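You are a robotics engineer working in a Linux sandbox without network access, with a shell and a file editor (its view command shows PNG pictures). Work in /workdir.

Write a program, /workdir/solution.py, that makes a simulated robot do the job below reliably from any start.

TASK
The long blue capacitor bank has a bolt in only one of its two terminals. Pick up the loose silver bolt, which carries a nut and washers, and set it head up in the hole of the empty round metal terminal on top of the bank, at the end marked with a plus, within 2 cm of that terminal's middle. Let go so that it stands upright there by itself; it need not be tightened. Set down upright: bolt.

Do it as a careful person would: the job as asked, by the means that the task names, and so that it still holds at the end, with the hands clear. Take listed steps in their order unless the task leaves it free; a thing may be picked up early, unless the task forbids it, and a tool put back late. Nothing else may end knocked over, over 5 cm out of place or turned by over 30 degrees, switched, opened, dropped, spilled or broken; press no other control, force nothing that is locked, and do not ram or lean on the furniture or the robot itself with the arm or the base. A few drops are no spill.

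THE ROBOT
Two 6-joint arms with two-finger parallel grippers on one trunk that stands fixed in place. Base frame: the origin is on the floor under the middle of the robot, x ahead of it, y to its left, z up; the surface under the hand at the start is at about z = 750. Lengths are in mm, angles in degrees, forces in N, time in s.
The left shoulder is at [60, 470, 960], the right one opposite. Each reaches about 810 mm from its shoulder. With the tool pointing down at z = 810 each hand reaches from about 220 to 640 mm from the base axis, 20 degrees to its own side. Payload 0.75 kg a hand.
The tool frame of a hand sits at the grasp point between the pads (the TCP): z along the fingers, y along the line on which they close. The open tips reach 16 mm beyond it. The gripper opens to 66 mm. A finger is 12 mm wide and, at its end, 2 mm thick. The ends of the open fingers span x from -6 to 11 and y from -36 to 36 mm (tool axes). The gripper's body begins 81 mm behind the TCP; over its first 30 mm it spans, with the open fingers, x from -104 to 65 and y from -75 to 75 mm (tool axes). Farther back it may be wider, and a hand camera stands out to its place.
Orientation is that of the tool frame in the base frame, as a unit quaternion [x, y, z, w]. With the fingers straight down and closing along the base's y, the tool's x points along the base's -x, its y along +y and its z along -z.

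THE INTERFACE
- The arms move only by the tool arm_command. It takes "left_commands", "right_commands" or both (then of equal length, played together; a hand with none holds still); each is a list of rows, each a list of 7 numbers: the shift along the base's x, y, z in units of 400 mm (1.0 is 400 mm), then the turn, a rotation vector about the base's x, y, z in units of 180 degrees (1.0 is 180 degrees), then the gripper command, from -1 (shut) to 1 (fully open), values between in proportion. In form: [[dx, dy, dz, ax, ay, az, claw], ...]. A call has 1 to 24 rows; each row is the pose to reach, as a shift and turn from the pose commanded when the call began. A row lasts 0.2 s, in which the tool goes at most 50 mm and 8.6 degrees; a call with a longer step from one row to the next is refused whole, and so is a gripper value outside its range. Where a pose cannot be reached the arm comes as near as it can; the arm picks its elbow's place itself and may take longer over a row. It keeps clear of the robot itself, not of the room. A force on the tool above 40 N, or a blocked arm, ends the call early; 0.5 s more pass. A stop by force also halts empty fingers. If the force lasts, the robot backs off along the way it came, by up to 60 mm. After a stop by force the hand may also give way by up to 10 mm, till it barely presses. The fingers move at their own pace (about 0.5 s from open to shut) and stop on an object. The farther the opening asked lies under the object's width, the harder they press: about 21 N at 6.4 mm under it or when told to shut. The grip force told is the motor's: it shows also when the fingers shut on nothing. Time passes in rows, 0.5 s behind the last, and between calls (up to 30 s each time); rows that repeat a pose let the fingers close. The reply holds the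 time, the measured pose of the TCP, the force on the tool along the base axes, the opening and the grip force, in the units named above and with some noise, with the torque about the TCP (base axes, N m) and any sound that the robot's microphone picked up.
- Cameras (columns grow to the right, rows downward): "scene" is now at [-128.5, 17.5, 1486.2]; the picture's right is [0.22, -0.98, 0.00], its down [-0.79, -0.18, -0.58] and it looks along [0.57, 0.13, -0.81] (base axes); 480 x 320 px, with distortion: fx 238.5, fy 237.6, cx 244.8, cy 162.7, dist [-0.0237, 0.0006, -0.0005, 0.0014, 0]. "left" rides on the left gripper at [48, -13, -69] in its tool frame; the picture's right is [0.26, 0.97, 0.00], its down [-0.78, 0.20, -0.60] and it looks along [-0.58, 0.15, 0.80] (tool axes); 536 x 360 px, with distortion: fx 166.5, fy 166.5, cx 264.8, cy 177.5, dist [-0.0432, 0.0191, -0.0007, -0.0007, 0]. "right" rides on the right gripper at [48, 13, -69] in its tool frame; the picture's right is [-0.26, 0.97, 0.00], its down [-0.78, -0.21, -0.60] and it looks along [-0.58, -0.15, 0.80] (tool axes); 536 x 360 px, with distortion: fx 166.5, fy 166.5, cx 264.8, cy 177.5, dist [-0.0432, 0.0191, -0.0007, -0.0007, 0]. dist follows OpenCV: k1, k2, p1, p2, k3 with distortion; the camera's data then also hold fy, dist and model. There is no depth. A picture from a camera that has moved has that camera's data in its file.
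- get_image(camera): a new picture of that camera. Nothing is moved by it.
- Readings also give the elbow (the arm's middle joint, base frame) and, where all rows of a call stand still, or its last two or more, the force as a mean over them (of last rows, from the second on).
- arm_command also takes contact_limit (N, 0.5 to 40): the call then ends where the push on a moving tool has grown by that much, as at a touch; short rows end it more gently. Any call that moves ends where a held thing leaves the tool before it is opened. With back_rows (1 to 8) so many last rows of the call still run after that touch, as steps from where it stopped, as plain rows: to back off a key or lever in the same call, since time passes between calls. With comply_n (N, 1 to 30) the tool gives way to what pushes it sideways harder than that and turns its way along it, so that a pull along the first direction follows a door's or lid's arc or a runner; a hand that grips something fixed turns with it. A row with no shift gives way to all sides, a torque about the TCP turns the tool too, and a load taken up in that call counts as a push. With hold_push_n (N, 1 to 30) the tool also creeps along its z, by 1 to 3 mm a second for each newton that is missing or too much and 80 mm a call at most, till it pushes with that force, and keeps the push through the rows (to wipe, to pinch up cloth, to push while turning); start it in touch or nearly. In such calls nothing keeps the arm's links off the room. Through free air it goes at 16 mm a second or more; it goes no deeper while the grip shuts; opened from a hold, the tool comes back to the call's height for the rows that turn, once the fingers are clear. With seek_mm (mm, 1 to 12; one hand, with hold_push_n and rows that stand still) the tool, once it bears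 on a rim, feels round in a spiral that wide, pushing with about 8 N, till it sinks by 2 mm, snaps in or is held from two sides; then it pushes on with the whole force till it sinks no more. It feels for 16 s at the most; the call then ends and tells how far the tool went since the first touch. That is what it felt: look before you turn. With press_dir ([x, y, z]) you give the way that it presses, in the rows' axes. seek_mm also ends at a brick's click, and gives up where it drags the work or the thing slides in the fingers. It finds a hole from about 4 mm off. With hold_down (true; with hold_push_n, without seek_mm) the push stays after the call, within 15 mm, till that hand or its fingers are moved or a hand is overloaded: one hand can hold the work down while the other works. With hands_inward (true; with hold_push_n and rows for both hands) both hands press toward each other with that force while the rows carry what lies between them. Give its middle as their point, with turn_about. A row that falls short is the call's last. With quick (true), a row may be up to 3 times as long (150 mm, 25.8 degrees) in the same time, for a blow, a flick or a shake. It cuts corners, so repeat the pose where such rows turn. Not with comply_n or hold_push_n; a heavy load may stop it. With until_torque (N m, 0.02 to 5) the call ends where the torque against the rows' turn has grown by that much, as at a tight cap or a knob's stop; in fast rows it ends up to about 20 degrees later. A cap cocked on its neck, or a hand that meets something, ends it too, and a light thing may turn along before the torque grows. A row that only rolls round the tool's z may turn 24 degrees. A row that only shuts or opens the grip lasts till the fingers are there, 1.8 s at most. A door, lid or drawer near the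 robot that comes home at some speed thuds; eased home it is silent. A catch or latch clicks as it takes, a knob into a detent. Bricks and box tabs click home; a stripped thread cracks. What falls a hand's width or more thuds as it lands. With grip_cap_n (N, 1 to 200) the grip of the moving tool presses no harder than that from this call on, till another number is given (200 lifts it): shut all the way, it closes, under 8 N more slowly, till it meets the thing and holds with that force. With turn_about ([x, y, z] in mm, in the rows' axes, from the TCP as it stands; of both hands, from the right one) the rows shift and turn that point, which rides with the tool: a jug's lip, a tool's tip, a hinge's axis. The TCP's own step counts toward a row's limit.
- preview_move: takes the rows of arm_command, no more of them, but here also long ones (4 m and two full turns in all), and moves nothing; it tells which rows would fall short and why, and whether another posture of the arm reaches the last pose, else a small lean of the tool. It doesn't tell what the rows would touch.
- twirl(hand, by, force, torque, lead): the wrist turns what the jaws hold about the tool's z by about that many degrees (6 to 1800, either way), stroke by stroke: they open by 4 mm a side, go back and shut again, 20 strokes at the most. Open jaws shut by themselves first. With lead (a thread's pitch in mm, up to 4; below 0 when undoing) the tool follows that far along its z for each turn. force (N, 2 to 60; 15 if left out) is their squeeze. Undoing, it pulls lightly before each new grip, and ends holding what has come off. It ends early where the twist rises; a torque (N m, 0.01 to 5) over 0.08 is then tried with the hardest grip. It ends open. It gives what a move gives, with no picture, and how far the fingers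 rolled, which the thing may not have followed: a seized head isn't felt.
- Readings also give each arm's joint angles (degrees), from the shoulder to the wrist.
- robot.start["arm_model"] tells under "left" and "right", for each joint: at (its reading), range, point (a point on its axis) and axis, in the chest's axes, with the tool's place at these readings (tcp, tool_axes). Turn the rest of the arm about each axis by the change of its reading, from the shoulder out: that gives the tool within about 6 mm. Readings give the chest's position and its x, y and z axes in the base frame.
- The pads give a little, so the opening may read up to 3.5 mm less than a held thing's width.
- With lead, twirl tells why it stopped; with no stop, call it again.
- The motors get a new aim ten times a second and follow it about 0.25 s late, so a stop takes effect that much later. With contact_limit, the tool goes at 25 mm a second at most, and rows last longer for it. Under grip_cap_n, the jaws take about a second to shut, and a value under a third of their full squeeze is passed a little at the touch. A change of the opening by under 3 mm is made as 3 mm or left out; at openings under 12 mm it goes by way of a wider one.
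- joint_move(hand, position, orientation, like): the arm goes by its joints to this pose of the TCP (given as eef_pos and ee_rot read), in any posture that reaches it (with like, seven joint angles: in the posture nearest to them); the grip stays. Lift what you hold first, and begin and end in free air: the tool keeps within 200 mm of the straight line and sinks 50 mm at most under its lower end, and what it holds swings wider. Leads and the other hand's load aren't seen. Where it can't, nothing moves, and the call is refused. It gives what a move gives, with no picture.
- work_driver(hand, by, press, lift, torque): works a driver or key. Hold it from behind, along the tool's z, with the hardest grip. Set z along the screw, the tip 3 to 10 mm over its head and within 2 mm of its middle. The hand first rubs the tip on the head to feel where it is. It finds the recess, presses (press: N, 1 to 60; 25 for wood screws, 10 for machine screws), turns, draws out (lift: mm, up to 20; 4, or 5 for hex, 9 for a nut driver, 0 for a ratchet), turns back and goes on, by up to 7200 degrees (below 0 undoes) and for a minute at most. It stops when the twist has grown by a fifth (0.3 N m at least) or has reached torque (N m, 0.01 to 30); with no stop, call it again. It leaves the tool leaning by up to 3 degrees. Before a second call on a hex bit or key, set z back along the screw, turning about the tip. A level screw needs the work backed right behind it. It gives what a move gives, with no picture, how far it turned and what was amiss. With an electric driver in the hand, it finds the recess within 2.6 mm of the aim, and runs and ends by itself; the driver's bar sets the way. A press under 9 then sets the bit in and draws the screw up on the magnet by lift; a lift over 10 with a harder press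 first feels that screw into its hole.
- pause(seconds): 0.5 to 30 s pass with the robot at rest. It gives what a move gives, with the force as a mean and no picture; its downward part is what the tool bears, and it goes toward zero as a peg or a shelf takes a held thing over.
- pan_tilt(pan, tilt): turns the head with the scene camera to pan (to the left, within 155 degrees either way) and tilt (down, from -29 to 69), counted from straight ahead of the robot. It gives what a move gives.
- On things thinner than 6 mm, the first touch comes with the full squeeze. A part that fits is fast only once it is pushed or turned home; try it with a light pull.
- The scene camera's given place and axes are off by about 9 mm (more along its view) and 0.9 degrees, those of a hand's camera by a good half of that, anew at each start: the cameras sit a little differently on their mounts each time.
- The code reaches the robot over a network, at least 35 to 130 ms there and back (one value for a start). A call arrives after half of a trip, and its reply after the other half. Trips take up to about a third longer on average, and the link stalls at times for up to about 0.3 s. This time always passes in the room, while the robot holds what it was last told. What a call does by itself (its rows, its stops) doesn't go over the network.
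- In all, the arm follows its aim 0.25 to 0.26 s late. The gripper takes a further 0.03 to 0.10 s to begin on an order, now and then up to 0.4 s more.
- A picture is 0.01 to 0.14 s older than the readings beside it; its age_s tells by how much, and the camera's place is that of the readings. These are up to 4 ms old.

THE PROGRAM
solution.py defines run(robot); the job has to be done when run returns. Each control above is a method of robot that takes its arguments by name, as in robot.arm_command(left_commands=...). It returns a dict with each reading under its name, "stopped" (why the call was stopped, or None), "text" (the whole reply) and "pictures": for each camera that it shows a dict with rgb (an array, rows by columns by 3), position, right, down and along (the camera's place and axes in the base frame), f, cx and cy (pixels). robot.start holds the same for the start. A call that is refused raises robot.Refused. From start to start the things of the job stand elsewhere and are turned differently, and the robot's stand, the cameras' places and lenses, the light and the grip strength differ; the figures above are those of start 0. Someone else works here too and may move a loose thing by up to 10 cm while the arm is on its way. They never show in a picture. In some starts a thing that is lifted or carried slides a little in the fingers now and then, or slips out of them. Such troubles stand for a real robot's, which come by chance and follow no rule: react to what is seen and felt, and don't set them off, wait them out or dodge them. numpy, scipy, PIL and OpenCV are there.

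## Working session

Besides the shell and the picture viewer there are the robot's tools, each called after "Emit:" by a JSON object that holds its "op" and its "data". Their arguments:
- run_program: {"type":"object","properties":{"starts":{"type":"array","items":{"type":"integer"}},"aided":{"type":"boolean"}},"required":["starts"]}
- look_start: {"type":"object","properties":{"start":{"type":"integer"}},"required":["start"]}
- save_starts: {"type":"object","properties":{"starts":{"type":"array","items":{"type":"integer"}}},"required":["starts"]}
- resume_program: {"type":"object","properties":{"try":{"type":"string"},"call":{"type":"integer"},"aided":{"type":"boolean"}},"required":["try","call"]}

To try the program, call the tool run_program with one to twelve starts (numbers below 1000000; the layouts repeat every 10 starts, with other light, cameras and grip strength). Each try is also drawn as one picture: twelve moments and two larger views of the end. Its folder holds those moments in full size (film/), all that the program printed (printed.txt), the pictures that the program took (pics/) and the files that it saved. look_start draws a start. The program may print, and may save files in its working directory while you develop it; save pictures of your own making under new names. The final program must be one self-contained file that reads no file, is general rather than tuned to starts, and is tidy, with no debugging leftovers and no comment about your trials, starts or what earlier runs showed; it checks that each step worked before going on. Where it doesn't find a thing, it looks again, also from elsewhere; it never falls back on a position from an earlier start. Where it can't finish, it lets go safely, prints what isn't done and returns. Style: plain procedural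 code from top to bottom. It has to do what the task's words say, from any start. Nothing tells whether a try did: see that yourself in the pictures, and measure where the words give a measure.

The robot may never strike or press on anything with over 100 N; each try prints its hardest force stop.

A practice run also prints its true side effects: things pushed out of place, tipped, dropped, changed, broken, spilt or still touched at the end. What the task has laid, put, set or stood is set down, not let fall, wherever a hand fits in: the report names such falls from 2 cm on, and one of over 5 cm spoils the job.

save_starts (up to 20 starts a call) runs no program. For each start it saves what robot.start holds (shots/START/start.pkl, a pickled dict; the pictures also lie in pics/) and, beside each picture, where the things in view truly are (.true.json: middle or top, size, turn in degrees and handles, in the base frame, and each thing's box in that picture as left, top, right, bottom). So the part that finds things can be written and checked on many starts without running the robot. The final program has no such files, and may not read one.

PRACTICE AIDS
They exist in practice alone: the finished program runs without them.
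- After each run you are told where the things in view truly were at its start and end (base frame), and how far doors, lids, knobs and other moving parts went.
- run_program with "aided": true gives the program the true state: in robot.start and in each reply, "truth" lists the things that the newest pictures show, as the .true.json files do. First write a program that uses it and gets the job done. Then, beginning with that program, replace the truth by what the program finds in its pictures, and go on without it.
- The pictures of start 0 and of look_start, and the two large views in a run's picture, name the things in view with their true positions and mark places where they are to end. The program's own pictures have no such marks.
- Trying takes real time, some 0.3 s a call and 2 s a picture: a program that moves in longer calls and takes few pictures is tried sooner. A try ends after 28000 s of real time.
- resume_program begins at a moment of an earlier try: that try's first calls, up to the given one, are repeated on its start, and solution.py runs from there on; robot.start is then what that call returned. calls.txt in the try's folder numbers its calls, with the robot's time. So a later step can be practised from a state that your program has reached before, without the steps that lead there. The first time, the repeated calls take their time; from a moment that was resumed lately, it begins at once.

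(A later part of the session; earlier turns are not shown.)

```bash
cd /workdir && ls && cat mk.sh nt.sh && cat lib.py
```

```text
bfit.py
boltfit.py
common.py
core.py
dev.py
edges.py
exp.py
exp10.py
exp11.py
exp2.py
exp3.py
exp4.py
exp5.py
exp6.py
exp7.py
exp8.py
exp9.py
fba.pkl
fba.py
hb.pkl
hb.py
hb2.py
held.py
kin.py
lib.py
lib_old.py
ls_truth.py
m0.png
m1.png
mk.sh
nt.sh
pics
runs
see.py
shim.py
shots
solution.py
start0
t1.py
tfit.py
util.py
v1.py
v2.py
v3.py
v4.py
v5.py
z.png
z.py
z2.png
zoom.py
#!/bin/bash
# mk.sh exp.py [run call]
cd /workdir
cat lib.py held.py common.py $1 > solution.py
if [ -n "$2" ]; then echo; echo "STATE = '$(base64 -w0 runs/$2/state$3.pkl)'"; fi >> solution.py
cat shim.py >> solution.py
python -c "import solution"
#!/bin/bash
grep -v survey runs/$1/notes.txt | sed -e 's/ score=[0-9.]*//' -e 's/washer=/w=/; s/head=/h=/; s/support=/s=/; s/tip=//; s/axis=//' | cut -c1-${2:-200}
"""Sets the loose flange bolt head up in the empty terminal of the blue capacitor bank."""
import cv2
import numpy as np
from scipy.ndimage import maximum_filter
from scipy.optimize import least_squares
from scipy.spatial.transform import Rotation

UP = np.array([0.0, 0.0, 1.0])
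TABLE_Z = 750.0
BANK_LENGTH, BANK_WIDTH, BANK_HEIGHT = 374.0, 62.0, 135.0
TERMINAL_Z, TERMINAL_RADIUS, TERMINAL_SPAN = TABLE_Z + 143.0, 10.9, 330.0
HOLE_RADIUS, HOLE_DEPTH = 4.1, 8.0
WASHER_RADIUS, WASHER_HEIGHT, SPRING_RADIUS = 13.8, 9.3, 7.3
FLANGE_RADIUS, FLANGE_HEIGHT = 8.85, 45.6
HEX_RADIUS, CROWN_HEIGHT, BOLT_LENGTH = 6.27, 51.3, 52.0
PAD = np.array([2.5, 0.0, 16.0])
GRASP_LEAN = 15.0
FRICTION_LAG = np.array([0.15, 0.8, 0.25, 0.1, 0.1, 0.15])


# ---------------------------------------------------------------- pictures

def project(cam, points):
    rel = np.asarray(points, float) - cam["position"]
    depth = np.maximum(rel @ cam["along"], 1.0)
    x, y = rel @ cam["right"] / depth, rel @ cam["down"] / depth
    k1, k2, p1, p2, k3 = cam["dist"]
    r2 = np.minimum(x * x + y * y, 4.0)
    radial = 1 + r2 * (k1 + r2 * (k2 + r2 * k3))
    u = x * radial + 2 * p1 * x * y + p2 * (r2 + 2 * x * x)
    v = y * radial + p1 * (r2 + 2 * y * y) + 2 * p2 * x * y
    return np.stack([cam["f"] * u + cam["cx"], cam["fy"] * v + cam["cy"]], -1)


def placed(picture, position, turn):
    """The picture with its camera put at another place."""
    right, down, along = turn.as_matrix().T
    return dict(picture, position=position, right=right, down=down, along=along)


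def sample(image, pixels):
    flat = pixels.reshape(-1, 2).astype(np.float32)
    grid = np.pad(flat, ((0, -len(flat) % 1024), (0, 0))).reshape(-1, 1024, 2)
    values = cv2.remap(image, grid, None, cv2.INTER_LINEAR, borderMode=cv2.BORDER_CONSTANT)
    return values.reshape(grid.size // 2, -1)[:len(flat)].reshape(pixels.shape[:-1] + image.shape[2:])


def gradient(channel, blur):
    smooth = cv2.GaussianBlur(channel.astype(np.float32), (0, 0), blur)
    return np.dstack([cv2.Scharr(smooth, cv2.CV_32F, 1, 0), cv2.Scharr(smooth, cv2.CV_32F, 0, 1)]) / 32


def lattice(*ranges):
    return np.stack(np.meshgrid(*ranges, indexing="ij"), -1).astype(float)


def tilted(angles):
    return Rotation.from_rotvec([angles[0], angles[1], 0.0], degrees=True)


# An outline is an array with one row for each of its points: the point, its tangent, a point on
# its inner side, and 1 where that side is the brighter one, -1 where darker, 0 where either.

def arc(radius, height, count, sign, first=0.0, last=360.0):
    angle = np.radians(first + (np.arange(count) + 0.5) / count * (last - first))
    out = np.stack([np.cos(angle), np.sin(angle), 0 * angle], 1)
    return np.c_[radius * out + height * UP, np.cross(UP, out), radius * out / 2 + height * UP, np.full(count, sign)]


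def line(first, last, inner, count, sign):
    first, last = np.array(first, float), np.array(last, float)
    rest = np.r_[(last - first) / np.linalg.norm(last - first), inner, sign]
    return np.c_[np.linspace(first, last, count), np.tile(rest, (count, 1))]


def moved(outline, matrix, shift):
    return np.c_[outline[:, 0:3] @ matrix.T + shift, outline[:, 3:6] @ matrix.T,
                 outline[:, 6:9] @ matrix.T + shift, outline[:, 9]]


def outline_pixels(cam, outline, shifts=0.0):
    """The outline's pixels, and their normals towards the inner side."""
    points = outline[:, 0:3] + shifts
    pixels = project(cam, points)
    run = project(cam, points + 0.1 * outline[:, 3:6]) - pixels
    normals = np.stack([-run[..., 1], run[..., 0]], -1) / (np.linalg.norm(run, axis=-1, keepdims=True) + 1e-9)
    inward = project(cam, outline[:, 6:9] + shifts) - pixels
    return pixels, normals * np.sign((inward * normals).sum(-1, keepdims=True))


def match_scores(cam, channel, outline, shifts, blur):
    """How well the outline lies on edges (at most 1) at each of the shifts."""
    grad = gradient(channel, blur)
    grad /= np.linalg.norm(grad, axis=2, keepdims=True) + 5 / blur
    flat = shifts.reshape(-1, 1, 3)
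    scores = []
    for chunk in np.array_split(flat, 1 + len(flat) // 4000):
        pixels, normals = outline_pixels(cam, outline, chunk)
        across = (sample(grad, pixels) * normals).sum(-1)
        scores.append(np.where(outline[:, 9] == 0, np.abs(across), across * outline[:, 9]).mean(-1))
    return np.concatenate(scores).reshape(shifts.shape[:-1])


def nearest_edges(cam, grad, outline, reach):
    """The strongest edge across each point of the outline, its normal and a weight for it."""
    pixels, normals = outline_pixels(cam, outline)
    steps = np.arange(-reach, reach + 0.01, 0.25)
    found = sample(grad, pixels[:, None] + steps[:, None] * normals[:, None])
    across = (found * normals[:, None]).sum(-1)
    strength = np.where(outline[:, 9:] == 0, np.abs(across), np.maximum(across * outline[:, 9:], 0))
    strength *= across ** 2 / ((found ** 2).sum(-1) + 1e-6)
    best, peak = strength.argmax(1), strength.max(1)
    crest = np.maximum(strength - 0.7 * peak[:, None], 0) * (np.abs(steps - steps[best][:, None]) < 1.6)
    offsets = (crest * steps).sum(1) / (crest.sum(1) + 1e-9)
    weights = peak / (peak + 8) * (best > 0) * (best < len(steps) - 1)
    return pixels + offsets[:, None] * normals, normals, weights


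def fit_outline(shots, shape, guess, spread):
    """Fits shape(values, shot), a camera and an outline, to the edges in the shots' channels.

    Gives the values, and for each point of the outlines whether an edge bears it out."""
    grads = [gradient(shot["channel"], 0.7) for shot in shots]
    values = guess = np.array(guess, float)

    def misses(trial, edges):
        parts = []
        for shot, (pixels, normals, _) in zip(shots, edges):
            cam, outline = shape(trial, shot)
            parts.append(((project(cam, outline[:, :3]) - pixels) * normals).sum(1))
        return np.concatenate(parts)

    for reach in (3.5, 2.5, 2.0, 2.0):
        edges = []
        for shot, grad in zip(shots, grads):
            cam, outline = shape(values, shot)
            edges.append(nearest_edges(cam, grad, outline, reach))
        weights = np.concatenate([found[2] for found in edges])
        values = least_squares(lambda trial: np.r_[weights * misses(trial, edges), 0.3 * (trial - guess) / spread],
                               values, loss="cauchy", f_scale=0.15 * reach, max_nfev=20, ftol=1e-4).x
    return values, (np.abs(misses(values, edges)) < 0.7) & (weights > 0.25)


# ---------------------------------------------------------------- moving

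def attitude(heading, lean):
    """Tool pointing down, its fingers swung by lean degrees towards the heading."""
    return Rotation.from_euler("yz", [180 - lean, heading], degrees=True)


def tool_pose(arm):
    reading, hand = arm["reading"], arm["hand"]
    return np.array(reading[hand + "_eef_pos"]), arm["skew"] * Rotation.from_quat(reading[hand + "_ee_rot"])


def tool_point(arm, point):
    position, turn = tool_pose(arm)
    return position + turn.apply(point)


def command(arm, shift, spin=(0, 0, 0), lead=np.zeros(6), rest=2, pace=30.0, **options):
    """Shifts and turns the tool from its commanded pose, then lets it come to rest."""
    count = int(max(np.linalg.norm(shift) / pace, np.linalg.norm(spin) / 6)) + 1
    steps = [lead + min(k / count, 1.0) * np.r_[shift, spin] for k in range(0 if lead.any() else 1, count + rest + 1)]
    done = np.zeros(6)
    for first in range(0, len(steps), 24):
        rows = [[*((step - done) / [400, 400, 400, 180, 180, 180]), arm["opening"] / 33 - 1] for step in steps[first:first + 24]]
        done = steps[first:first + 24][-1]
        arm["reading"] = arm["robot"].arm_command(**{arm["hand"] + "_commands": rows}, **options)
        if arm["reading"]["stopped"]:
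            arm["ways"] = np.zeros(6)
            return False
    return True


def jacobian(arm):
    """The TCP's shift (mm) and turn (degrees) for one degree of each joint, as columns."""
    model, reading = arm["model"], arm["reading"]
    changes = np.array(reading[arm["hand"] + "_joint angles"]) - model["at"]
    turn, shift, joints = Rotation.from_matrix(np.transpose(reading["chest axes"])), np.zeros(3), []
    for axis, point, change in zip(model["axis"], model["point"], changes):
        if np.any(axis):
            axis, point = turn.apply(axis), turn.apply(point) + shift
            step = Rotation.from_rotvec(change * axis, degrees=True)
            turn, shift = step * turn, step.apply(shift - point) + point
            joints.append((axis, point))
    tcp = turn.apply(model["tcp"]) + shift
    return np.array([np.r_[np.radians(np.cross(axis, tcp - point)), axis] for axis, point in joints]).T


def move(arm, place, turn, point=PAD, **options):
    """Takes a point of the tool to the place, with the tool turned as given.

    A joint that reverses is first sent through the lag that its friction causes."""
    position, now = tool_pose(arm)
    spin = arm["skew"].inv().apply((turn * now.inv()).as_rotvec(degrees=True))
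    step = np.r_[place - turn.apply(point) - position, spin]
    columns = jacobian(arm)
    changes = np.linalg.lstsq(columns, step, rcond=None)[0]
    ways = np.where(np.abs(changes) > FRICTION_LAG / 2, np.sign(changes), arm["ways"])
    lead = columns @ ((ways - arm["ways"]) * FRICTION_LAG)
    arm["ways"] = ways
    return command(arm, step[:3], step[3:], lead=lead, **options)


def settle(arm, place, turn, point=PAD, sideways=1.0, height=2.0, tries=8):
    """Moves, and repeats what the joints' friction held back."""
    for _ in range(tries):
        if not move(arm, place, turn, point):
            return False
        miss = place - tool_point(arm, point)
        if np.hypot(*miss[:2]) < sideways and abs(miss[2]) < height:
            return True
    return False


def set_opening(arm, opening):
    arm["opening"] = opening
    command(arm, np.zeros(3), rest=3)
    return arm["reading"][arm["hand"] + "_opening"]


def look(arm):
    picture = arm["robot"].get_image(camera=arm["hand"])["pictures"][arm["hand"]]
    position, turn = tool_pose(arm)
    view = placed(picture, position + turn.apply(arm["camera_at"]), turn * arm["camera_turn"])
    return dict(view, channel=160 * (picture["rgb"][..., :2].mean(2) / 160) ** 0.7, opening=arm["reading"][arm["hand"] + "_opening"])


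def take_arm(robot, hand):
    arm = {"robot": robot, "hand": hand, "reading": robot.start, "opening": 66.0, "skew": Rotation.identity(),
           "model": robot.start["arm_model"][hand], "ways": np.zeros(6)}
    picture = robot.start["pictures"][hand]
    position, turn = tool_pose(arm)
    arm["camera_at"] = turn.inv().apply(picture["position"] - position)
    arm["camera_turn"] = turn.inv() * Rotation.from_matrix(np.c_[picture["right"], picture["down"], picture["along"]])
    return arm


# ---------------------------------------------------------------- the hand camera's mount

def finger_outline(opening):
    inner = [2.5, 3.0, 0.0]
    finger = np.vstack([line([-3.1, 0.16, 14], [-16.1, 3.83, -22], inner, 18, -1),
                        line([7.77, 2.81, 14], [11.73, 11.75, -6], inner, 14, -1),
                        line([-0.4, -0.05, 16], [5.4, -0.05, 16], inner, 5, -1)])
    return np.vstack([moved(finger, np.diag([1.0, side, 1.0]), [0, side * opening / 2, 0]) for side in (-1, 1)])


def fit_mount(shots, at, turn):
    def shape(values, shot):
        cam = placed(shot, at + values[:3], Rotation.from_rotvec(values[3:], degrees=True) * turn)
        return cam, finger_outline(shot["opening"])

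    shifts = lattice(*[np.arange(-18, 19, 1.5)] * 3)
    scores = sum(match_scores(placed(shot, at, turn), shot["channel"], finger_outline(shot["opening"]), -shifts, 2.0)
                 for shot in shots)
    guess = np.r_[shifts.reshape(-1, 3)[scores.argmax()], 0, 0, 0]
    values, borne = fit_outline(shots, shape, guess, [5, 5, 5, 0.5, 0.5, 0.5])
    return at + values[:3], Rotation.from_rotvec(values[3:], degrees=True) * turn, borne.mean()


def calibrate_camera(arm):
    """Finds where the camera truly sits, from the fingers' outline against the room."""
    for heading, lean in ((-20, 55), (0, 45), (-35, 35)):
        move(arm, np.array([430.0, 120.0, 1090.0]), attitude(heading, lean))
        shots = []
        for opening in (40.0, 66.0):
            set_opening(arm, opening)
            shots.append(look(arm))
        at, turn, support = fit_mount(shots, arm["camera_at"], arm["camera_turn"])
        note("mount", at, support)
        if support > 0.75:
            arm["camera_at"], arm["camera_turn"] = at, turn
            return True
    return False


# ---------------------------------------------------------------- finding things

WASHER = np.vstack([arc(WASHER_RADIUS, 0.0, 16, 0, 60, 140), arc(WASHER_RADIUS, 0.0, 16, 0, -140, -60),
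                    arc(WASHER_RADIUS, -0.8, 18, 0, -60, 60), arc(SPRING_RADIUS, 0.7, 10, -1, -70, 70)])
FLANGE = np.vstack([arc(FLANGE_RADIUS, FLANGE_HEIGHT - CROWN_HEIGHT, 12, 0, 20, 110),
                    arc(FLANGE_RADIUS, FLANGE_HEIGHT - CROWN_HEIGHT, 12, 0, -110, -20)])
TERMINAL = np.vstack([arc(TERMINAL_RADIUS, 0.0, 48, 1), arc(HOLE_RADIUS, 0.0, 12, -1, 90, 270)])


def hexagon(yaw):
    """The rim of the head's top, with a corner towards the yaw."""
    side = line([HEX_RADIUS, -2.2, 0], [HEX_RADIUS, 2.2, 0], [0, 0, 0], 4, 1)
    turns = Rotation.from_euler("z", yaw + np.arange(30, 360, 60)[:, None], degrees=True)
    return np.vstack([moved(side, matrix, 0.0) for matrix in turns.as_matrix()])


def facing(view, place, outline):
    """The outline, turned about the vertical so that its x points to the camera."""
    towards = view["position"] - place
    return moved(outline, Rotation.from_euler("z", np.arctan2(towards[1], towards[0])).as_matrix(), 0.0)


def disc_near(view, outline, place, radius, heights=(0.0,)):
    """The middle of a level round part, and which points of its outline are borne out."""
    span = np.arange(-radius, radius + 0.1, 1.0)
    places = (place + lattice(span, span, heights)).reshape(-1, 3)
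    outline = facing(view, place, outline)
    guess = places[match_scores(view, view["channel"], outline[::2], places, 1.0).argmax()]
    return fit_outline([view], lambda values, shot: (shot, moved(outline, np.eye(3), values)), guess, [8, 8, 8])


def head_near(view, place, radius):
    """The middle of the head's top, the yaw of a corner, and the share of its rim that is borne out."""
    span, yaws = np.arange(-radius, radius + 0.1, 0.6), np.arange(0, 60, 10)
    places = (place + lattice(span, span, [0.0])).reshape(-1, 3)
    flange = facing(view, place, FLANGE)
    scores = np.array([match_scores(view, view["channel"], np.vstack([hexagon(yaw), flange[::2]]), places, 0.8) for yaw in yaws])
    turn, spot = np.unravel_index(scores.argmax(), scores.shape)
    values, borne = fit_outline([view], lambda values, shot: (shot, moved(np.vstack([hexagon(values[3]), flange]), np.eye(3), values[:3])),
                                np.r_[places[spot], yaws[turn]], [8, 8, 1.5, 20])
    return values[:3], values[3], borne[:24].mean() * (scores.max() > 0.5)


def sighting(arm, marks):
    """Keeps points seen at known heights over a place, in the tool's axes, with the tool's read pose."""
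    position, turn = tool_pose(arm)
    return {"position": position, "turn": arm["skew"].inv() * turn,
            "marks": [(height, turn.inv().apply(point - position)) for height, point in marks]}


def triangulate(arm, sightings, guess):
    """Gives the place that the sightings agree on, and corrects the tool's read attitude by them."""
    prior = arm["skew"].as_rotvec(degrees=True)

    def misses(values):
        skew = Rotation.from_rotvec(values[3:6], degrees=True)
        parts = [(values[3:6] - prior) / 3]
        for seen, drift in zip(sightings, values[6:].reshape(-1, 3)):
            parts.append(drift / (0.1 + 0.012 * np.linalg.norm(seen["position"] - sightings[-1]["position"])))
            for height, point in seen["marks"]:
                ray = point - arm["camera_at"]
                reach = np.linalg.norm(ray)
                miss = (skew * seen["turn"]).inv().apply(values[:3] + height * UP + drift - seen["position"]) - point
                along = miss @ ray / reach
                parts += [(miss - along * ray / reach) / (0.002 * reach), [along / (0.025 * reach)]]
        return np.concatenate(parts)

    fit = least_squares(misses, np.r_[guess, prior, np.zeros(3 * len(sightings))], loss="soft_l1")
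    arm["skew"] = Rotation.from_rotvec(fit.x[3:6], degrees=True)
    note("triangulate", fit.x[:3], fit.x[3:6], np.abs(fit.fun).max())
    return fit.x[:3]


def sight_bolt(arm, view, foot, radius, heights=(0.0,)):
    """A sighting of the standing bolt, with the yaw of its head where that shows, or None."""
    washer, borne = disc_near(view, WASHER, foot + WASHER_HEIGHT * UP, radius, heights)
    head, yaw, support = head_near(view, washer + (CROWN_HEIGHT - WASHER_HEIGHT) * UP, 6)
    note("sight", washer - WASHER_HEIGHT * UP, borne.mean(), head - washer, yaw, support)
    if borne.mean() < 0.45:
        return None
    if support < 0.65:
        return dict(sighting(arm, [(WASHER_HEIGHT, washer)]), corner=None)
    corner = tool_pose(arm)[1].inv().apply([np.cos(np.radians(yaw)), np.sin(np.radians(yaw)), 0])
    return dict(sighting(arm, [(WASHER_HEIGHT, washer), (CROWN_HEIGHT, head)]), corner=corner)


def head_yaw(arm, sightings):
    """The yaw of the head's corners, between -30 and 30 degrees, or None."""
    corners = [(arm["skew"] * seen["turn"]).apply(seen["corner"]) for seen in sightings if seen["corner"] is not None]
    if not corners:
        return None
    return np.degrees(np.angle(sum(complex(*corner[:2]) ** 6 for corner in corners))) / 6


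def note(*things):
    pass
```

```bash
cd /workdir && cat held.py common.py shim.py exp10.py exp11.py
```

```text
def held_bolt(arm, view, grip):
    """Where the flange's middle and the bolt's axis are in the tool's axes."""
    level = Rotation.align_vectors([UP], [grip["axis"]])[0]
    view = placed(view, level.apply(arm["camera_at"] - grip["flange"]), level * arm["camera_turn"])
    washer, borne = disc_near(view, WASHER, (WASHER_HEIGHT - FLANGE_HEIGHT) * UP, 12)
    head, _, support = head_near(view, (CROWN_HEIGHT - FLANGE_HEIGHT) * UP, 4)
    marks = [(WASHER_HEIGHT, washer, 0.0015)] + [(CROWN_HEIGHT, head, 0.004)] * int(support > 0.6)
    depth = np.interp(view["opening"], [12.4, 13.8, 14.4, 15.0, 15.5], [-3.8, 0.6, 3.1, 5.0, 5.8])

    def misses(values):
        flange = grip["flange"] + level.inv().apply(values[:3])
        parts = [(flange - [grip["flange"][0], 0, depth]) / [1.5, 0.3, 0.6]]
        for height, point, spread in marks:
            ray = point - view["position"]
            reach = np.linalg.norm(ray)
            miss = values[:3] + tilted(values[3:]).apply((height - FLANGE_HEIGHT) * UP) - point
            along = miss @ ray / reach
            parts += [(miss - along * ray / reach) / (spread * reach), [along / (0.03 * reach)]]
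        return np.concatenate(parts)

    fit = least_squares(misses, np.zeros(5), loss="soft_l1")
    values = fit.x
    flange, axis = grip["flange"] + level.inv().apply(values[:3]), (level.inv() * tilted(values[3:])).apply(UP)
    note("held", flange, flange - FLANGE_HEIGHT * axis, "up", tool_pose(arm)[1].apply(axis)[:2], borne.mean(), support, "res", np.abs(fit.fun).max(), "open", view["opening"])
    if borne.mean() < 0.4:
        return grip
    return {"flange": flange, "axis": axis, "foot": flange - FLANGE_HEIGHT * axis}


def sight_terminal(arm, view, place, radius, heights=(0.0,)):
    middle, borne = disc_near(dict(view, channel=view["rgb"][..., 0]), TERMINAL, place, radius, heights)
    note("terminal", middle, borne[:48].mean(), borne[48:].mean())
    return sighting(arm, [(0.0, middle)]) if borne[:48].mean() > 0.55 else None


def upright(arm, grip, heading):
    """The tool's attitude that holds the bolt upright."""
    level = Rotation.align_vectors([UP], [attitude(heading, 0).apply(grip["axis"])])[0]
    return level * attitude(heading, 0)


def approach(robot):
    truth = {t["name"]: t for t in robot.start["truth"]}
    bank = np.array(truth["supercapacitor bank"]["centre"])
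    right = take_arm(robot, "right")
    if tool_pose(right)[0][1] > -350:
        move(right, np.array([330.0, -420.0, 1060.0]), attitude(0, 0))
    arm = take_arm(robot, "left")
    command(arm, max(1130 - tool_pose(arm)[0][2], 0) * UP, rest=0)
    calibrate_camera(arm)
    turn = attitude(8, GRASP_LEAN)
    move(arm, np.array([bank[0] - 100, bank[1], 980]), turn)
    view = look(arm)
    foot = np.array(_LAST["truth"]["plus terminal bolt"]["centre"]) - 26 * UP
    foot = disc_near(view, WASHER, foot + WASHER_HEIGHT * UP, 36, (-8, 0, 8))[0] - WASHER_HEIGHT * UP
    foot = view["position"] + (foot - view["position"]) * (TABLE_Z - view["position"][2]) / (foot[2] - view["position"][2])
    return (arm, bank) + descend(arm, foot, turn)


def descend(arm, foot, turn):
    set_opening(arm, 36.0)
    sightings = []
    for gap, side, radius in ((115, 0, 22), (70, 30, 12), (65, -30, 10), (75, 0, 8), (55, 0, 6), (35, 0, 6)):
        move(arm, foot + (H + gap) * UP + [0, side, 0], turn)
        seen = sight_bolt(arm, look(arm), foot, radius, (-8, 0, 8))
        if seen:
            sightings.append(seen)
            foot = triangulate(arm, sightings, foot)
            yaw = head_yaw(arm, sightings)
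            if yaw is not None and gap > 45:
                pass
            note("at", tool_point(arm, PAD) - foot, yaw)
    return foot, turn, sightings


# ---- development recorder
import pickle as _pk, traceback as _tb, time as _time
_LOG, _LINES, _LAST = [], [], {}
def _fmt(x):
    if isinstance(x, dict): return "{" + " ".join(f"{k}={_fmt(v)}" for k, v in x.items()) + "}"
    if isinstance(x, (list, tuple, np.ndarray)): return "[" + " ".join(_fmt(v) for v in x) + "]"
    if isinstance(x, (float, np.floating)): return f"{x:.3f}" if abs(x) < 1 else f"{x:.1f}"
    return str(x)
def note(*things):
    _LINES.append(f"#{_LAST.get('n',0)} v{len(_LOG)-1} " + " ".join(_fmt(t) for t in things))
_look = look
def look(arm):
    v = _look(arm)
    _LOG.append(({k: x for k, x in v.items() if k != "channel"}, tool_pose(arm)[0], tool_pose(arm)[1].as_quat(), _LAST.get("truth"), _LAST.get("n")))
    return v
class _Rec:
    def __init__(s, robot): s._r = robot; s.start = robot.start; s.Refused = robot.Refused
    def __getattr__(s, name):
        f = getattr(s._r, name)
        def call(**kw):
            r = f(**kw); _LAST["n"] = _LAST.get("n", 0) + 1
            if r.get("stopped"): note("STOPPED", r["stopped"])
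            for l in r.get("text", "").split("\n"):
                if l and not l.startswith(("left", "right", "clock", "chest", "head", "taken")): note("TEXT", l[:200])
            if "truth" in r and name == "get_image":
                T = {t["name"]: t for t in r["truth"] if t["name"].startswith("plus")}
                _LAST["truth"] = T
                b = T.get("plus terminal bolt"); w = T.get("plus terminal washer") or T.get("plus terminal nut")
                note("   truth", b and (b["centre"], b["tilt"], b["foot_top_z"]), w and (w["axis"], w["now"]))
            return r
        return call
_run = run
def run(robot):
    try: _run(_Rec(robot))
    except Exception: _LINES.append(_tb.format_exc()); print("CRASH", _tb.format_exc()[-300:])
    finally:
        open("notes.txt", "w").write("\n".join(_LINES) + "\n"); _pk.dump(_LOG, open("log.pkl", "wb"))
def checkpoint(arm, **things):
    n = _LAST.get("n", 0)
    note("CHECKPOINT", n)
    _pk.dump(({k: v for k, v in arm.items() if k != "robot"}, things), open(f"state{n}.pkl", "wb"))
def restore(robot, blob):
    import base64
    arm, things = _pk.loads(base64.b64decode(blob))
    arm["robot"] = robot
    return arm, things


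H = 33.5
def run(robot):
    arm, bank, foot, turn, sightings = approach(robot)
    arm["opening"] = 30.0
    aim = np.array([0.0, 0.0, 4.0])
    for gap in (17, 0):
        move(arm, foot + (FLANGE_HEIGHT + gap) * UP, turn, aim)
    note("landed", tool_point(arm, aim) - foot - FLANGE_HEIGHT * UP)
    arm["opening"] = 0.0
    command(arm, np.zeros(3), rest=7, grip_cap_n=6.0)
    position, now = tool_pose(arm)
    grip = {"flange": now.inv().apply(foot + FLANGE_HEIGHT * UP - position), "axis": now.inv().apply(UP)}
    note("GAUGE", arm["reading"]["left_opening"], arm["reading"]["left_gripper_force"], grip)
    grip = held_bolt(arm, look(arm), grip)
    if not move(arm, foot + 40 * UP, turn, grip["foot"], pace=10): return
    grip = held_bolt(arm, look(arm), grip)
    if not move(arm, foot + 225 * UP, turn, grip["foot"]): return
    grip = held_bolt(arm, look(arm), grip)
    goal = bank + [-25, 161, 72]
    sightings = []
    for offset, radius in (([0, 0, 80], 28), ([0, 32, 35], 10), ([0, -32, 35], 8), ([0, 0, 65], 6), ([0, 0, 45], 6), ([0, 0, 25], 6)):
        turn = upright(arm, grip, 0)
        if not move(arm, goal + offset, turn, grip["foot"]): return
        view = look(arm)
        grip = held_bolt(arm, view, grip)
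        seen = sight_terminal(arm, view, goal, radius, (-8, 0, 8))
        if seen:
            sightings.append(seen)
            goal = triangulate(arm, sightings, goal)
        note("at", tool_point(arm, grip["foot"]) - goal)
    checkpoint(arm, grip=grip, goal=goal, sightings=sightings)
    move(arm, goal + 4 * UP, turn, grip["foot"])
    note("at", tool_point(arm, grip["foot"]) - goal)
    for _ in range(4):
        rel = tool_point(arm, grip["foot"]) - goal
        if np.hypot(*rel[:2]) < 0.8 or rel[2] < 1: break
        command(arm, np.r_[-rel[:2] * 0.8, 0])
        note("at", tool_point(arm, grip["foot"]) - goal)
    grip = held_bolt(arm, look(arm), grip)
    checkpoint(arm, grip=grip, goal=goal, sightings=sightings)
    if arm["reading"]["left_opening"] < 5: return
    command(arm, np.zeros(3), rest=3, hold_push_n=4.0, seek_mm=3.0, press_dir=[0, 0, -1], grip_cap_n=15.0)
    note("seek", tool_point(arm, grip["foot"]) - goal, arm["reading"]["left_force"], arm["reading"]["left_opening"])
    grip = held_bolt(arm, look(arm), grip)
    note("at", tool_point(arm, grip["foot"]) - goal)


def run(robot):
    arm, things = restore(robot, STATE)
    arm["reading"] = robot.start
    grip, goal = things["grip"], things["goal"]
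    turn = tool_pose(arm)[1]
    foot = np.r_[tool_point(arm, grip["foot"])[:2], goal[2]]
    set_opening(arm, 36.0)
    w, b = disc_near(look(arm), WASHER, foot + WASHER_HEIGHT * UP, 6)
    note("washer", w - WASHER_HEIGHT * UP - goal, b.mean())
    arm["ways"] = np.array([0, 1., 0, 0, 0, 0])
    for _ in range(3):
        move(arm, foot + 14.5 * UP, turn)
        rel = tool_point(arm, PAD) - foot
        note("at", rel)
        if rel[2] < 16: break
    look(arm)
    arm["opening"] = 0.0
    command(arm, np.zeros(3), rest=7, grip_cap_n=4.0)
    note("GAUGE", arm["reading"]["left_opening"], arm["reading"]["left_gripper_force"], tool_point(arm, PAD) - foot)
    look(arm)
    command(arm, np.zeros(3), rest=3, grip_cap_n=200.0)
    note("GAUGE", arm["reading"]["left_opening"], arm["reading"]["left_gripper_force"], tool_point(arm, PAD) - foot)
    look(arm)
    checkpoint(arm, foot=foot, goal=goal)
    for k in range(2):
        command(arm, np.zeros(3), rest=3, hold_push_n=4.0, seek_mm=3.0, press_dir=[0, 0, -1])
        note("seek", tool_point(arm, PAD) - foot, arm["reading"]["left_force"], arm["reading"]["left_opening"], arm["reading"]["clock"])
        look(arm)
        if _LAST["truth"]["plus terminal bolt"]["centre"][2] < 917: break
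```

```bash
cd /workdir && cat v4.py && ./nt.sh 030_start14 && ./nt.sh 029_start14 | tail -30 && cat shots/0/pics/000_scene.true.json | head -120
```

```text
import pickle,numpy as np,cv2,util,sys
ims=[]
for a in sys.argv[1].split(','):
    r,idx=a.split(':')
    L=pickle.load(open(f'runs/{r}/log.pkl','rb'))
    for i in map(int,idx.split('+')):
        v=L[i][0]
        im=util.gam(util.crop(v['rgb'],(275,135),int(sys.argv[3]) if len(sys.argv)>3 else 55,float(sys.argv[4]) if len(sys.argv)>4 else 4),0.6)
        cv2.putText(im,f'{r}:{i}',(3,14),0,0.5,(255,255,0),1)
        ims.append(im)
util.sheet(ims,int(sys.argv[2]),'/tmp/see.png')
#2 v-1    truth [[312.0 206.0 919.0] 0 [893.0 944.0]] [[0.000 0.000 1.0] -0.200]
#2 v0 washer [-2.1 -0.205 2.4] 0.733
#3 v0 at [1.1 -1.2 20.0]
#4 v0 at [-0.421 -0.017 13.2]
#5 v0    truth [[312.0 206.0 919.0] 0 [893.0 944.0]] [[0.000 0.000 1.0] -0.200]
#6 v1 GAUGE 13.3 4.6 [-2.1 -0.585 12.9]
#7 v1    truth [[312.0 206.0 919.0] 0 [893.0 944.0]] [[0.000 0.000 1.0] -0.200]
#8 v2 GAUGE 12.6 29.3 [-2.0 -0.485 12.9]
#9 v2    truth [[312.0 206.0 919.0] 0 [893.0 944.0]] [[0.000 0.000 1.0] -0.200]
#9 v3 CHECKPOINT 9
#10 v3 TEXT the left tool went since the first touch: [0.1, 0.6, 0.0]
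#10 v3 seek [-1.7 -0.085 12.9] [7.6 -13.8 8.5] 12.6 85.2
#11 v3    truth [[312.0 207.0 919.0] 0 [893.0 944.0]] [[0.000 0.000 1.0] -0.200]
#12 v4 TEXT the left tool went since the first touch: [0.3, 0.8, 0.0]
#12 v4 seek [-1.6 0.485 12.9] [-12.6 7.8 9.8] 12.6 102.1
#13 v4    truth [[312.0 207.0 919.0] 0 [893.0 944.0]] [[0.000 0.000 1.0] -0.200]
#36 v14 terminal [319.5 209.2 892.2] 0.938 1.0
#36 v14 triangulate [319.7 209.3 892.1] [-2.6 0.894 -0.462] 0.335
#36 v14 at [-1.2 -29.9 32.2]
#38 v14    truth [[316.0 203.0 985.0] 2 [958.0 1011.0]] [[-0.030 0.000 1.0] -0.200]
#38 v15 held [-0.195 -0.000 -0.956] [12.8 -0.672 42.7] up [-0.005 -0.004] 0.833 0.542 res 0.112 open 13.3
#38 v15 terminal [320.2 209.2 890.9] 1.0 1.0
#38 v15 triangulate [319.9 209.2 891.8] [-2.6 0.878 -0.419] 0.291
#38 v15 at [2.8 -2.6 67.2]
#40 v15    truth [[312.0 207.0 965.0] 2 [939.0 991.0]] [[-0.030 0.010 1.0] -0.200]
#40 v16 held [-0.154 -0.000 -0.949] [12.9 -0.748 42.7] up [0.004 0.007] 0.933 0.417 res 0.168 open 13.3
#40 v16 terminal [320.4 209.2 891.6] 1.0 1.0
#40 v16 triangulate [320.2 209.2 891.9] [-2.6 0.756 -0.441] 0.683
#40 v16 at [-1.1 1.2 46.7]
#42 v16    truth [[313.0 206.0 942.0] 2 [916.0 968.0]] [[-0.030 0.000 1.0] -0.200]
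#42 v17 held [-0.127 -0.000 -0.957] [12.8 -0.832 42.8] up [-0.003 0.003] 0.850 0.000 res 0.107 open 13.3
#42 v17 terminal [320.3 209.3 891.2] 0.625 0.833
#42 v17 triangulate [319.6 209.2 891.8] [-2.6 1.1 -0.431] 0.510
#42 v17 at [0.293 0.243 24.7]
#42 v17 CHECKPOINT 42
#43 v17 at [-0.415 0.245 4.5]
#44 v17    truth [[312.0 206.0 922.0] 2 [896.0 948.0]] [[-0.030 0.000 1.0] -0.200]
#44 v18 held [-0.289 0.000 -1.1] [12.8 -0.710 42.6] up [0.005 -0.006] 0.800 0.000 res 0.788 open 13.3
#44 v18 CHECKPOINT 44
#45 v18 STOPPED stopped in row 4 (left hand): it sank and bears again, or is held from two sides; the commanded pose is now the measured one
#45 v18 TEXT the left tool went since the first touch: [0.1, 0.1, -3.7]
#45 v18 TEXT stopped in row 4 (left hand): it sank and bears again, or is held from two sides; the commanded pose is now the measured one
#45 v18 seek [0.369 0.515 -2.3] [-0.100 -0.500 2.6] 11.8
#46 v18    truth [[312.0 206.0 919.0] 0 [893.0 945.0]] [[0.000 0.000 1.0] -0.200]
#46 v19 held [-0.460 0.000 -3.9] [12.4 -0.806 39.8] up [-0.010 -0.005] 0.833 0.000 res 0.833 open 11.8
#46 v19 at [-0.090 0.353 0.466]
{"time_s": 0.0, "things": [{"name": "plus terminal bolt", "centre": [248.0, 105.0, 776.0], "size": [18.0, 18.0, 52.0], "yaw": -128.0, "tilt": 0, "foot_top_z": [750.0, 802.0], "box": [241, 193, 247, 199]}, {"name": "supercapacitor bank", "centre": [335.0, 49.0, 821.0], "size": [374.0, 62.0, 143.0], "yaw": -82.0, "tilt": 0, "foot_top_z": [750.0, 893.0], "box": [208, 151, 326, 193]}, {"name": "load resistor", "centre": [380.0, -430.0, 757.0], "size": [80.0, 29.0, 15.0], "yaw": -78.0, "tilt": 0, "foot_top_z": [750.0, 765.0], "box": [390, 192, 413, 200]}, {"name": "test lamp", "centre": [500.0, -450.0, 771.0], "size": [70.0, 40.0, 43.0], "yaw": -98.0, "tilt": 0, "foot_top_z":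 [750.0, 793.0], "box": [391, 162, 412, 176]}, {"name": "glass fuse", "centre": [470.0, -535.0, 753.0], "size": [32.0, 6.0, 6.0], "yaw": -65.0, "tilt": 0, "foot_top_z": [750.0, 756.0]}, {"name": "spanner", "centre": [270.0, -500.0, 754.0], "size": [174.0, 30.0, 9.0], "yaw": -82.0, "tilt": 1, "foot_top_z": [748.0, 759.0], "handles": [[270.0, -501.0, 754.0]], "box": [401, 224, 458, 236]}, {"name": "ceramic fuse", "centre": [510.0, -547.0, 753.0], "size": [32.0, 6.0, 6.0], "yaw": -105.0, "tilt": 0, "foot_top_z": [750.0, 756.0]}, {"name": "fan rotor", "centre": [246.0, 428.0, 858.0], "moves": "turns", "axis": [0.78, -0.63, 0.0], "pivot": [244.0, 430.0, 858.0], "now": -0.0, "shut_open": [0.0, 360.0]}, {"name": "marker pen", "centre": [370.0, -640.0, 759.0], "size": [135.0, 20.0, 18.0], "yaw": 7.0, "tilt": 0, "foot_top_z": [750.0, 768.0], "box": [455, 190, 479, 229]}, {"name": "nine-volt battery", "centre": [620.0, -415.0, 774.0], "size": [26.0, 17.0, 48.0], "yaw": -80.0, "tilt": 0, "foot_top_z": [750.0, 798.0], "box": [383, 136, 396, 147]}, {"name": "hand fan", "centre": [246.0, 428.0, 831.0], "size": [92.0, 35.0, 155.0], "yaw": 51.0, "tilt": 0, "foot_top_z": [754.0, 909.0], "box": [135, 153, 160, 186]}, {"name": "round battery", "centre": [600.0, -540.0, 757.0], "size": [50.0, 14.0, 14.0], "yaw": -82.0, "tilt": 0, "foot_top_z": [750.0, 764.0], "box": [413, 151, 428, 155]}, {"name": "black alligator clip lever", "centre": [352.0, -260.0, 756.0], "moves": "turns", "axis": [-0.03, 0.03, 1.0], "pivot": [354.0, -256.0, 756.0], "now": -0.0, "shut_open": [0.0, 38.0], "box": [347, 190, 355, 198]}, {"name": "nine-volt battery", "centre": [632.0, -465.0, 774.0], "size": [26.0, 17.0, 48.0], "yaw": -105.0, "tilt": 0, "foot_top_z": [750.0, 798.0], "box": [396, 135, 408, 147]}, {"name": "black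 alligator clip", "centre": [359.0, -257.0, 756.0], "size": [54.0, 10.0, 12.0], "yaw": 138.0, "tilt": 2, "foot_top_z": [749.0, 763.0]}, {"name": "minus terminal bolt", "centre": [359.0, -117.0, 919.0], "size": [18.0, 18.0, 68.0], "yaw": -82.0, "tilt": 0, "foot_top_z": [885.0, 953.0], "box": [320, 148, 328, 161]}]}
```

View /workdir/start0/pics/000_scene.png

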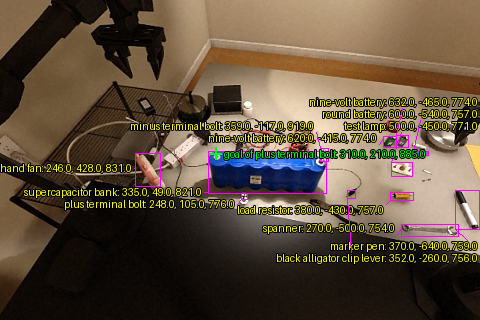

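```bash
cd /workdir && cat util.py && python -c "
import cv2,util,pickle,numpy as np
im=cv2.imread('start0/pics/000_scene.png')
a=cv2.resize(im[140:175,200:470],None,fx=4,fy=4,interpolation=cv2.INTER_CUBIC)
cv2.imwrite('/tmp/a.png',a)
" && python v4.py 029_start14:12+13+14+15+16+17+18+19 4 50 3.5; ls runs/029_start14 runs/029_start14/film; cat runs/029_start14/printed.txt | head
```

```text
import numpy as np, cv2, json, pickle
from PIL import Image
def project(cam,P):
    P=np.atleast_2d(np.asarray(P,float))-np.asarray(cam['position'],float)
    x=P@np.asarray(cam['right'])/(P@np.asarray(cam['along'])); y=P@np.asarray(cam['down'])/(P@np.asarray(cam['along']))
    k1,k2,p1,p2,k3=cam['dist']; r2=x*x+y*y; s=1+k1*r2+k2*r2*r2+k3*r2**3
    xd=x*s+2*p1*x*y+p2*(r2+2*x*x); yd=y*s+p1*(r2+2*y*y)+2*p2*x*y
    return np.stack([cam['f']*xd+cam['cx'],cam['fy']*yd+cam['cy']],-1)
def crop(rgb,c,r,z,interp=cv2.INTER_CUBIC):
    M=np.array([[z,0,z*(r-c[0])],[0,z,z*(r-c[1])]],float)
    return cv2.warpAffine(rgb,M,(int(2*r*z),int(2*r*z)),flags=interp)
def sheet(ims,cols,path):
    h=max(i.shape[0] for i in ims); w=max(i.shape[1] for i in ims)
    rows=(len(ims)+cols-1)//cols
    S=np.zeros((rows*h,cols*w,3),np.uint8)
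    for k,i in enumerate(ims):
        S[(k//cols)*h:(k//cols)*h+i.shape[0],(k%cols)*w:(k%cols)*w+i.shape[1]]=i
    Image.fromarray(S).save(path)
def ray(cam,uv):
    K=np.array([[cam['f'],0,cam['cx']],[0,cam['fy'],cam['cy']],[0,0,1]])
    n=cv2.undistortPointsIter(np.asarray(uv,float).reshape(-1,1,2),K,np.asarray(cam['dist'],float),None,None,(3,30,1e-6)).reshape(-1,2)
    d=n[:,:1]*cam['right']+n[:,1:]*cam['down']+cam['along']
    return d/np.linalg.norm(d,axis=1,keepdims=True)
def onplane(cam,uv,z):
    d=ray(cam,uv); return cam['position']+d*((z-cam['position'][2])/d[:,2:])
def gam(rgb,g=0.5): return (255*(rgb/255.)**g).astype(np.uint8)
def load(run):
    return pickle.load(open(f'runs/{run}/log.pkl','rb'))
def tag(log,t): return [e for e in log if e[0]==t][0]
def plot(series,title='',w=520,h=260):
    im=np.full((h,w,3),255,np.uint8); allv=np.concatenate([np.asarray(s,float) for s in series]); lo,hi=allv.min(),allv.max()
    cols=[(0,0,0),(220,0,0),(0,160,0),(0,0,255),(200,0,200)]
    y=lambda v:int(h-10-(v-lo)/(hi-lo+1e-9)*(h-30))
    cv2.line(im,(0,y(0)),(w,y(0)),(200,200,200),1)
    for s,c in zip(series,cols):
        pts=np.array([[int(10+i*(w-20)/(len(s)-1)),y(v)] for i,v in enumerate(s)])
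        cv2.polylines(im,[pts],False,c,1,cv2.LINE_AA)
        for p in pts: cv2.circle(im,tuple(map(int,p)),2,c,-1)
    cv2.putText(im,f'{title} [{lo:.2f},{hi:.2f}]',(5,14),0,0.5,(0,0,0),1); return im
runs/029_start14:
calls.txt
film
film.png
log.pkl
notes.txt
pics
printed.txt
solution.py
state42.pkl
state44.pkl

runs/029_start14/film:
00_0s.png
01_8s.png
02_15s.png
03_15s.png
04_20s.png
05_25s.png
06_32s.png
07_40s.png
08_45s.png
09_45s.png
10_58s.png
11_58s.png
```

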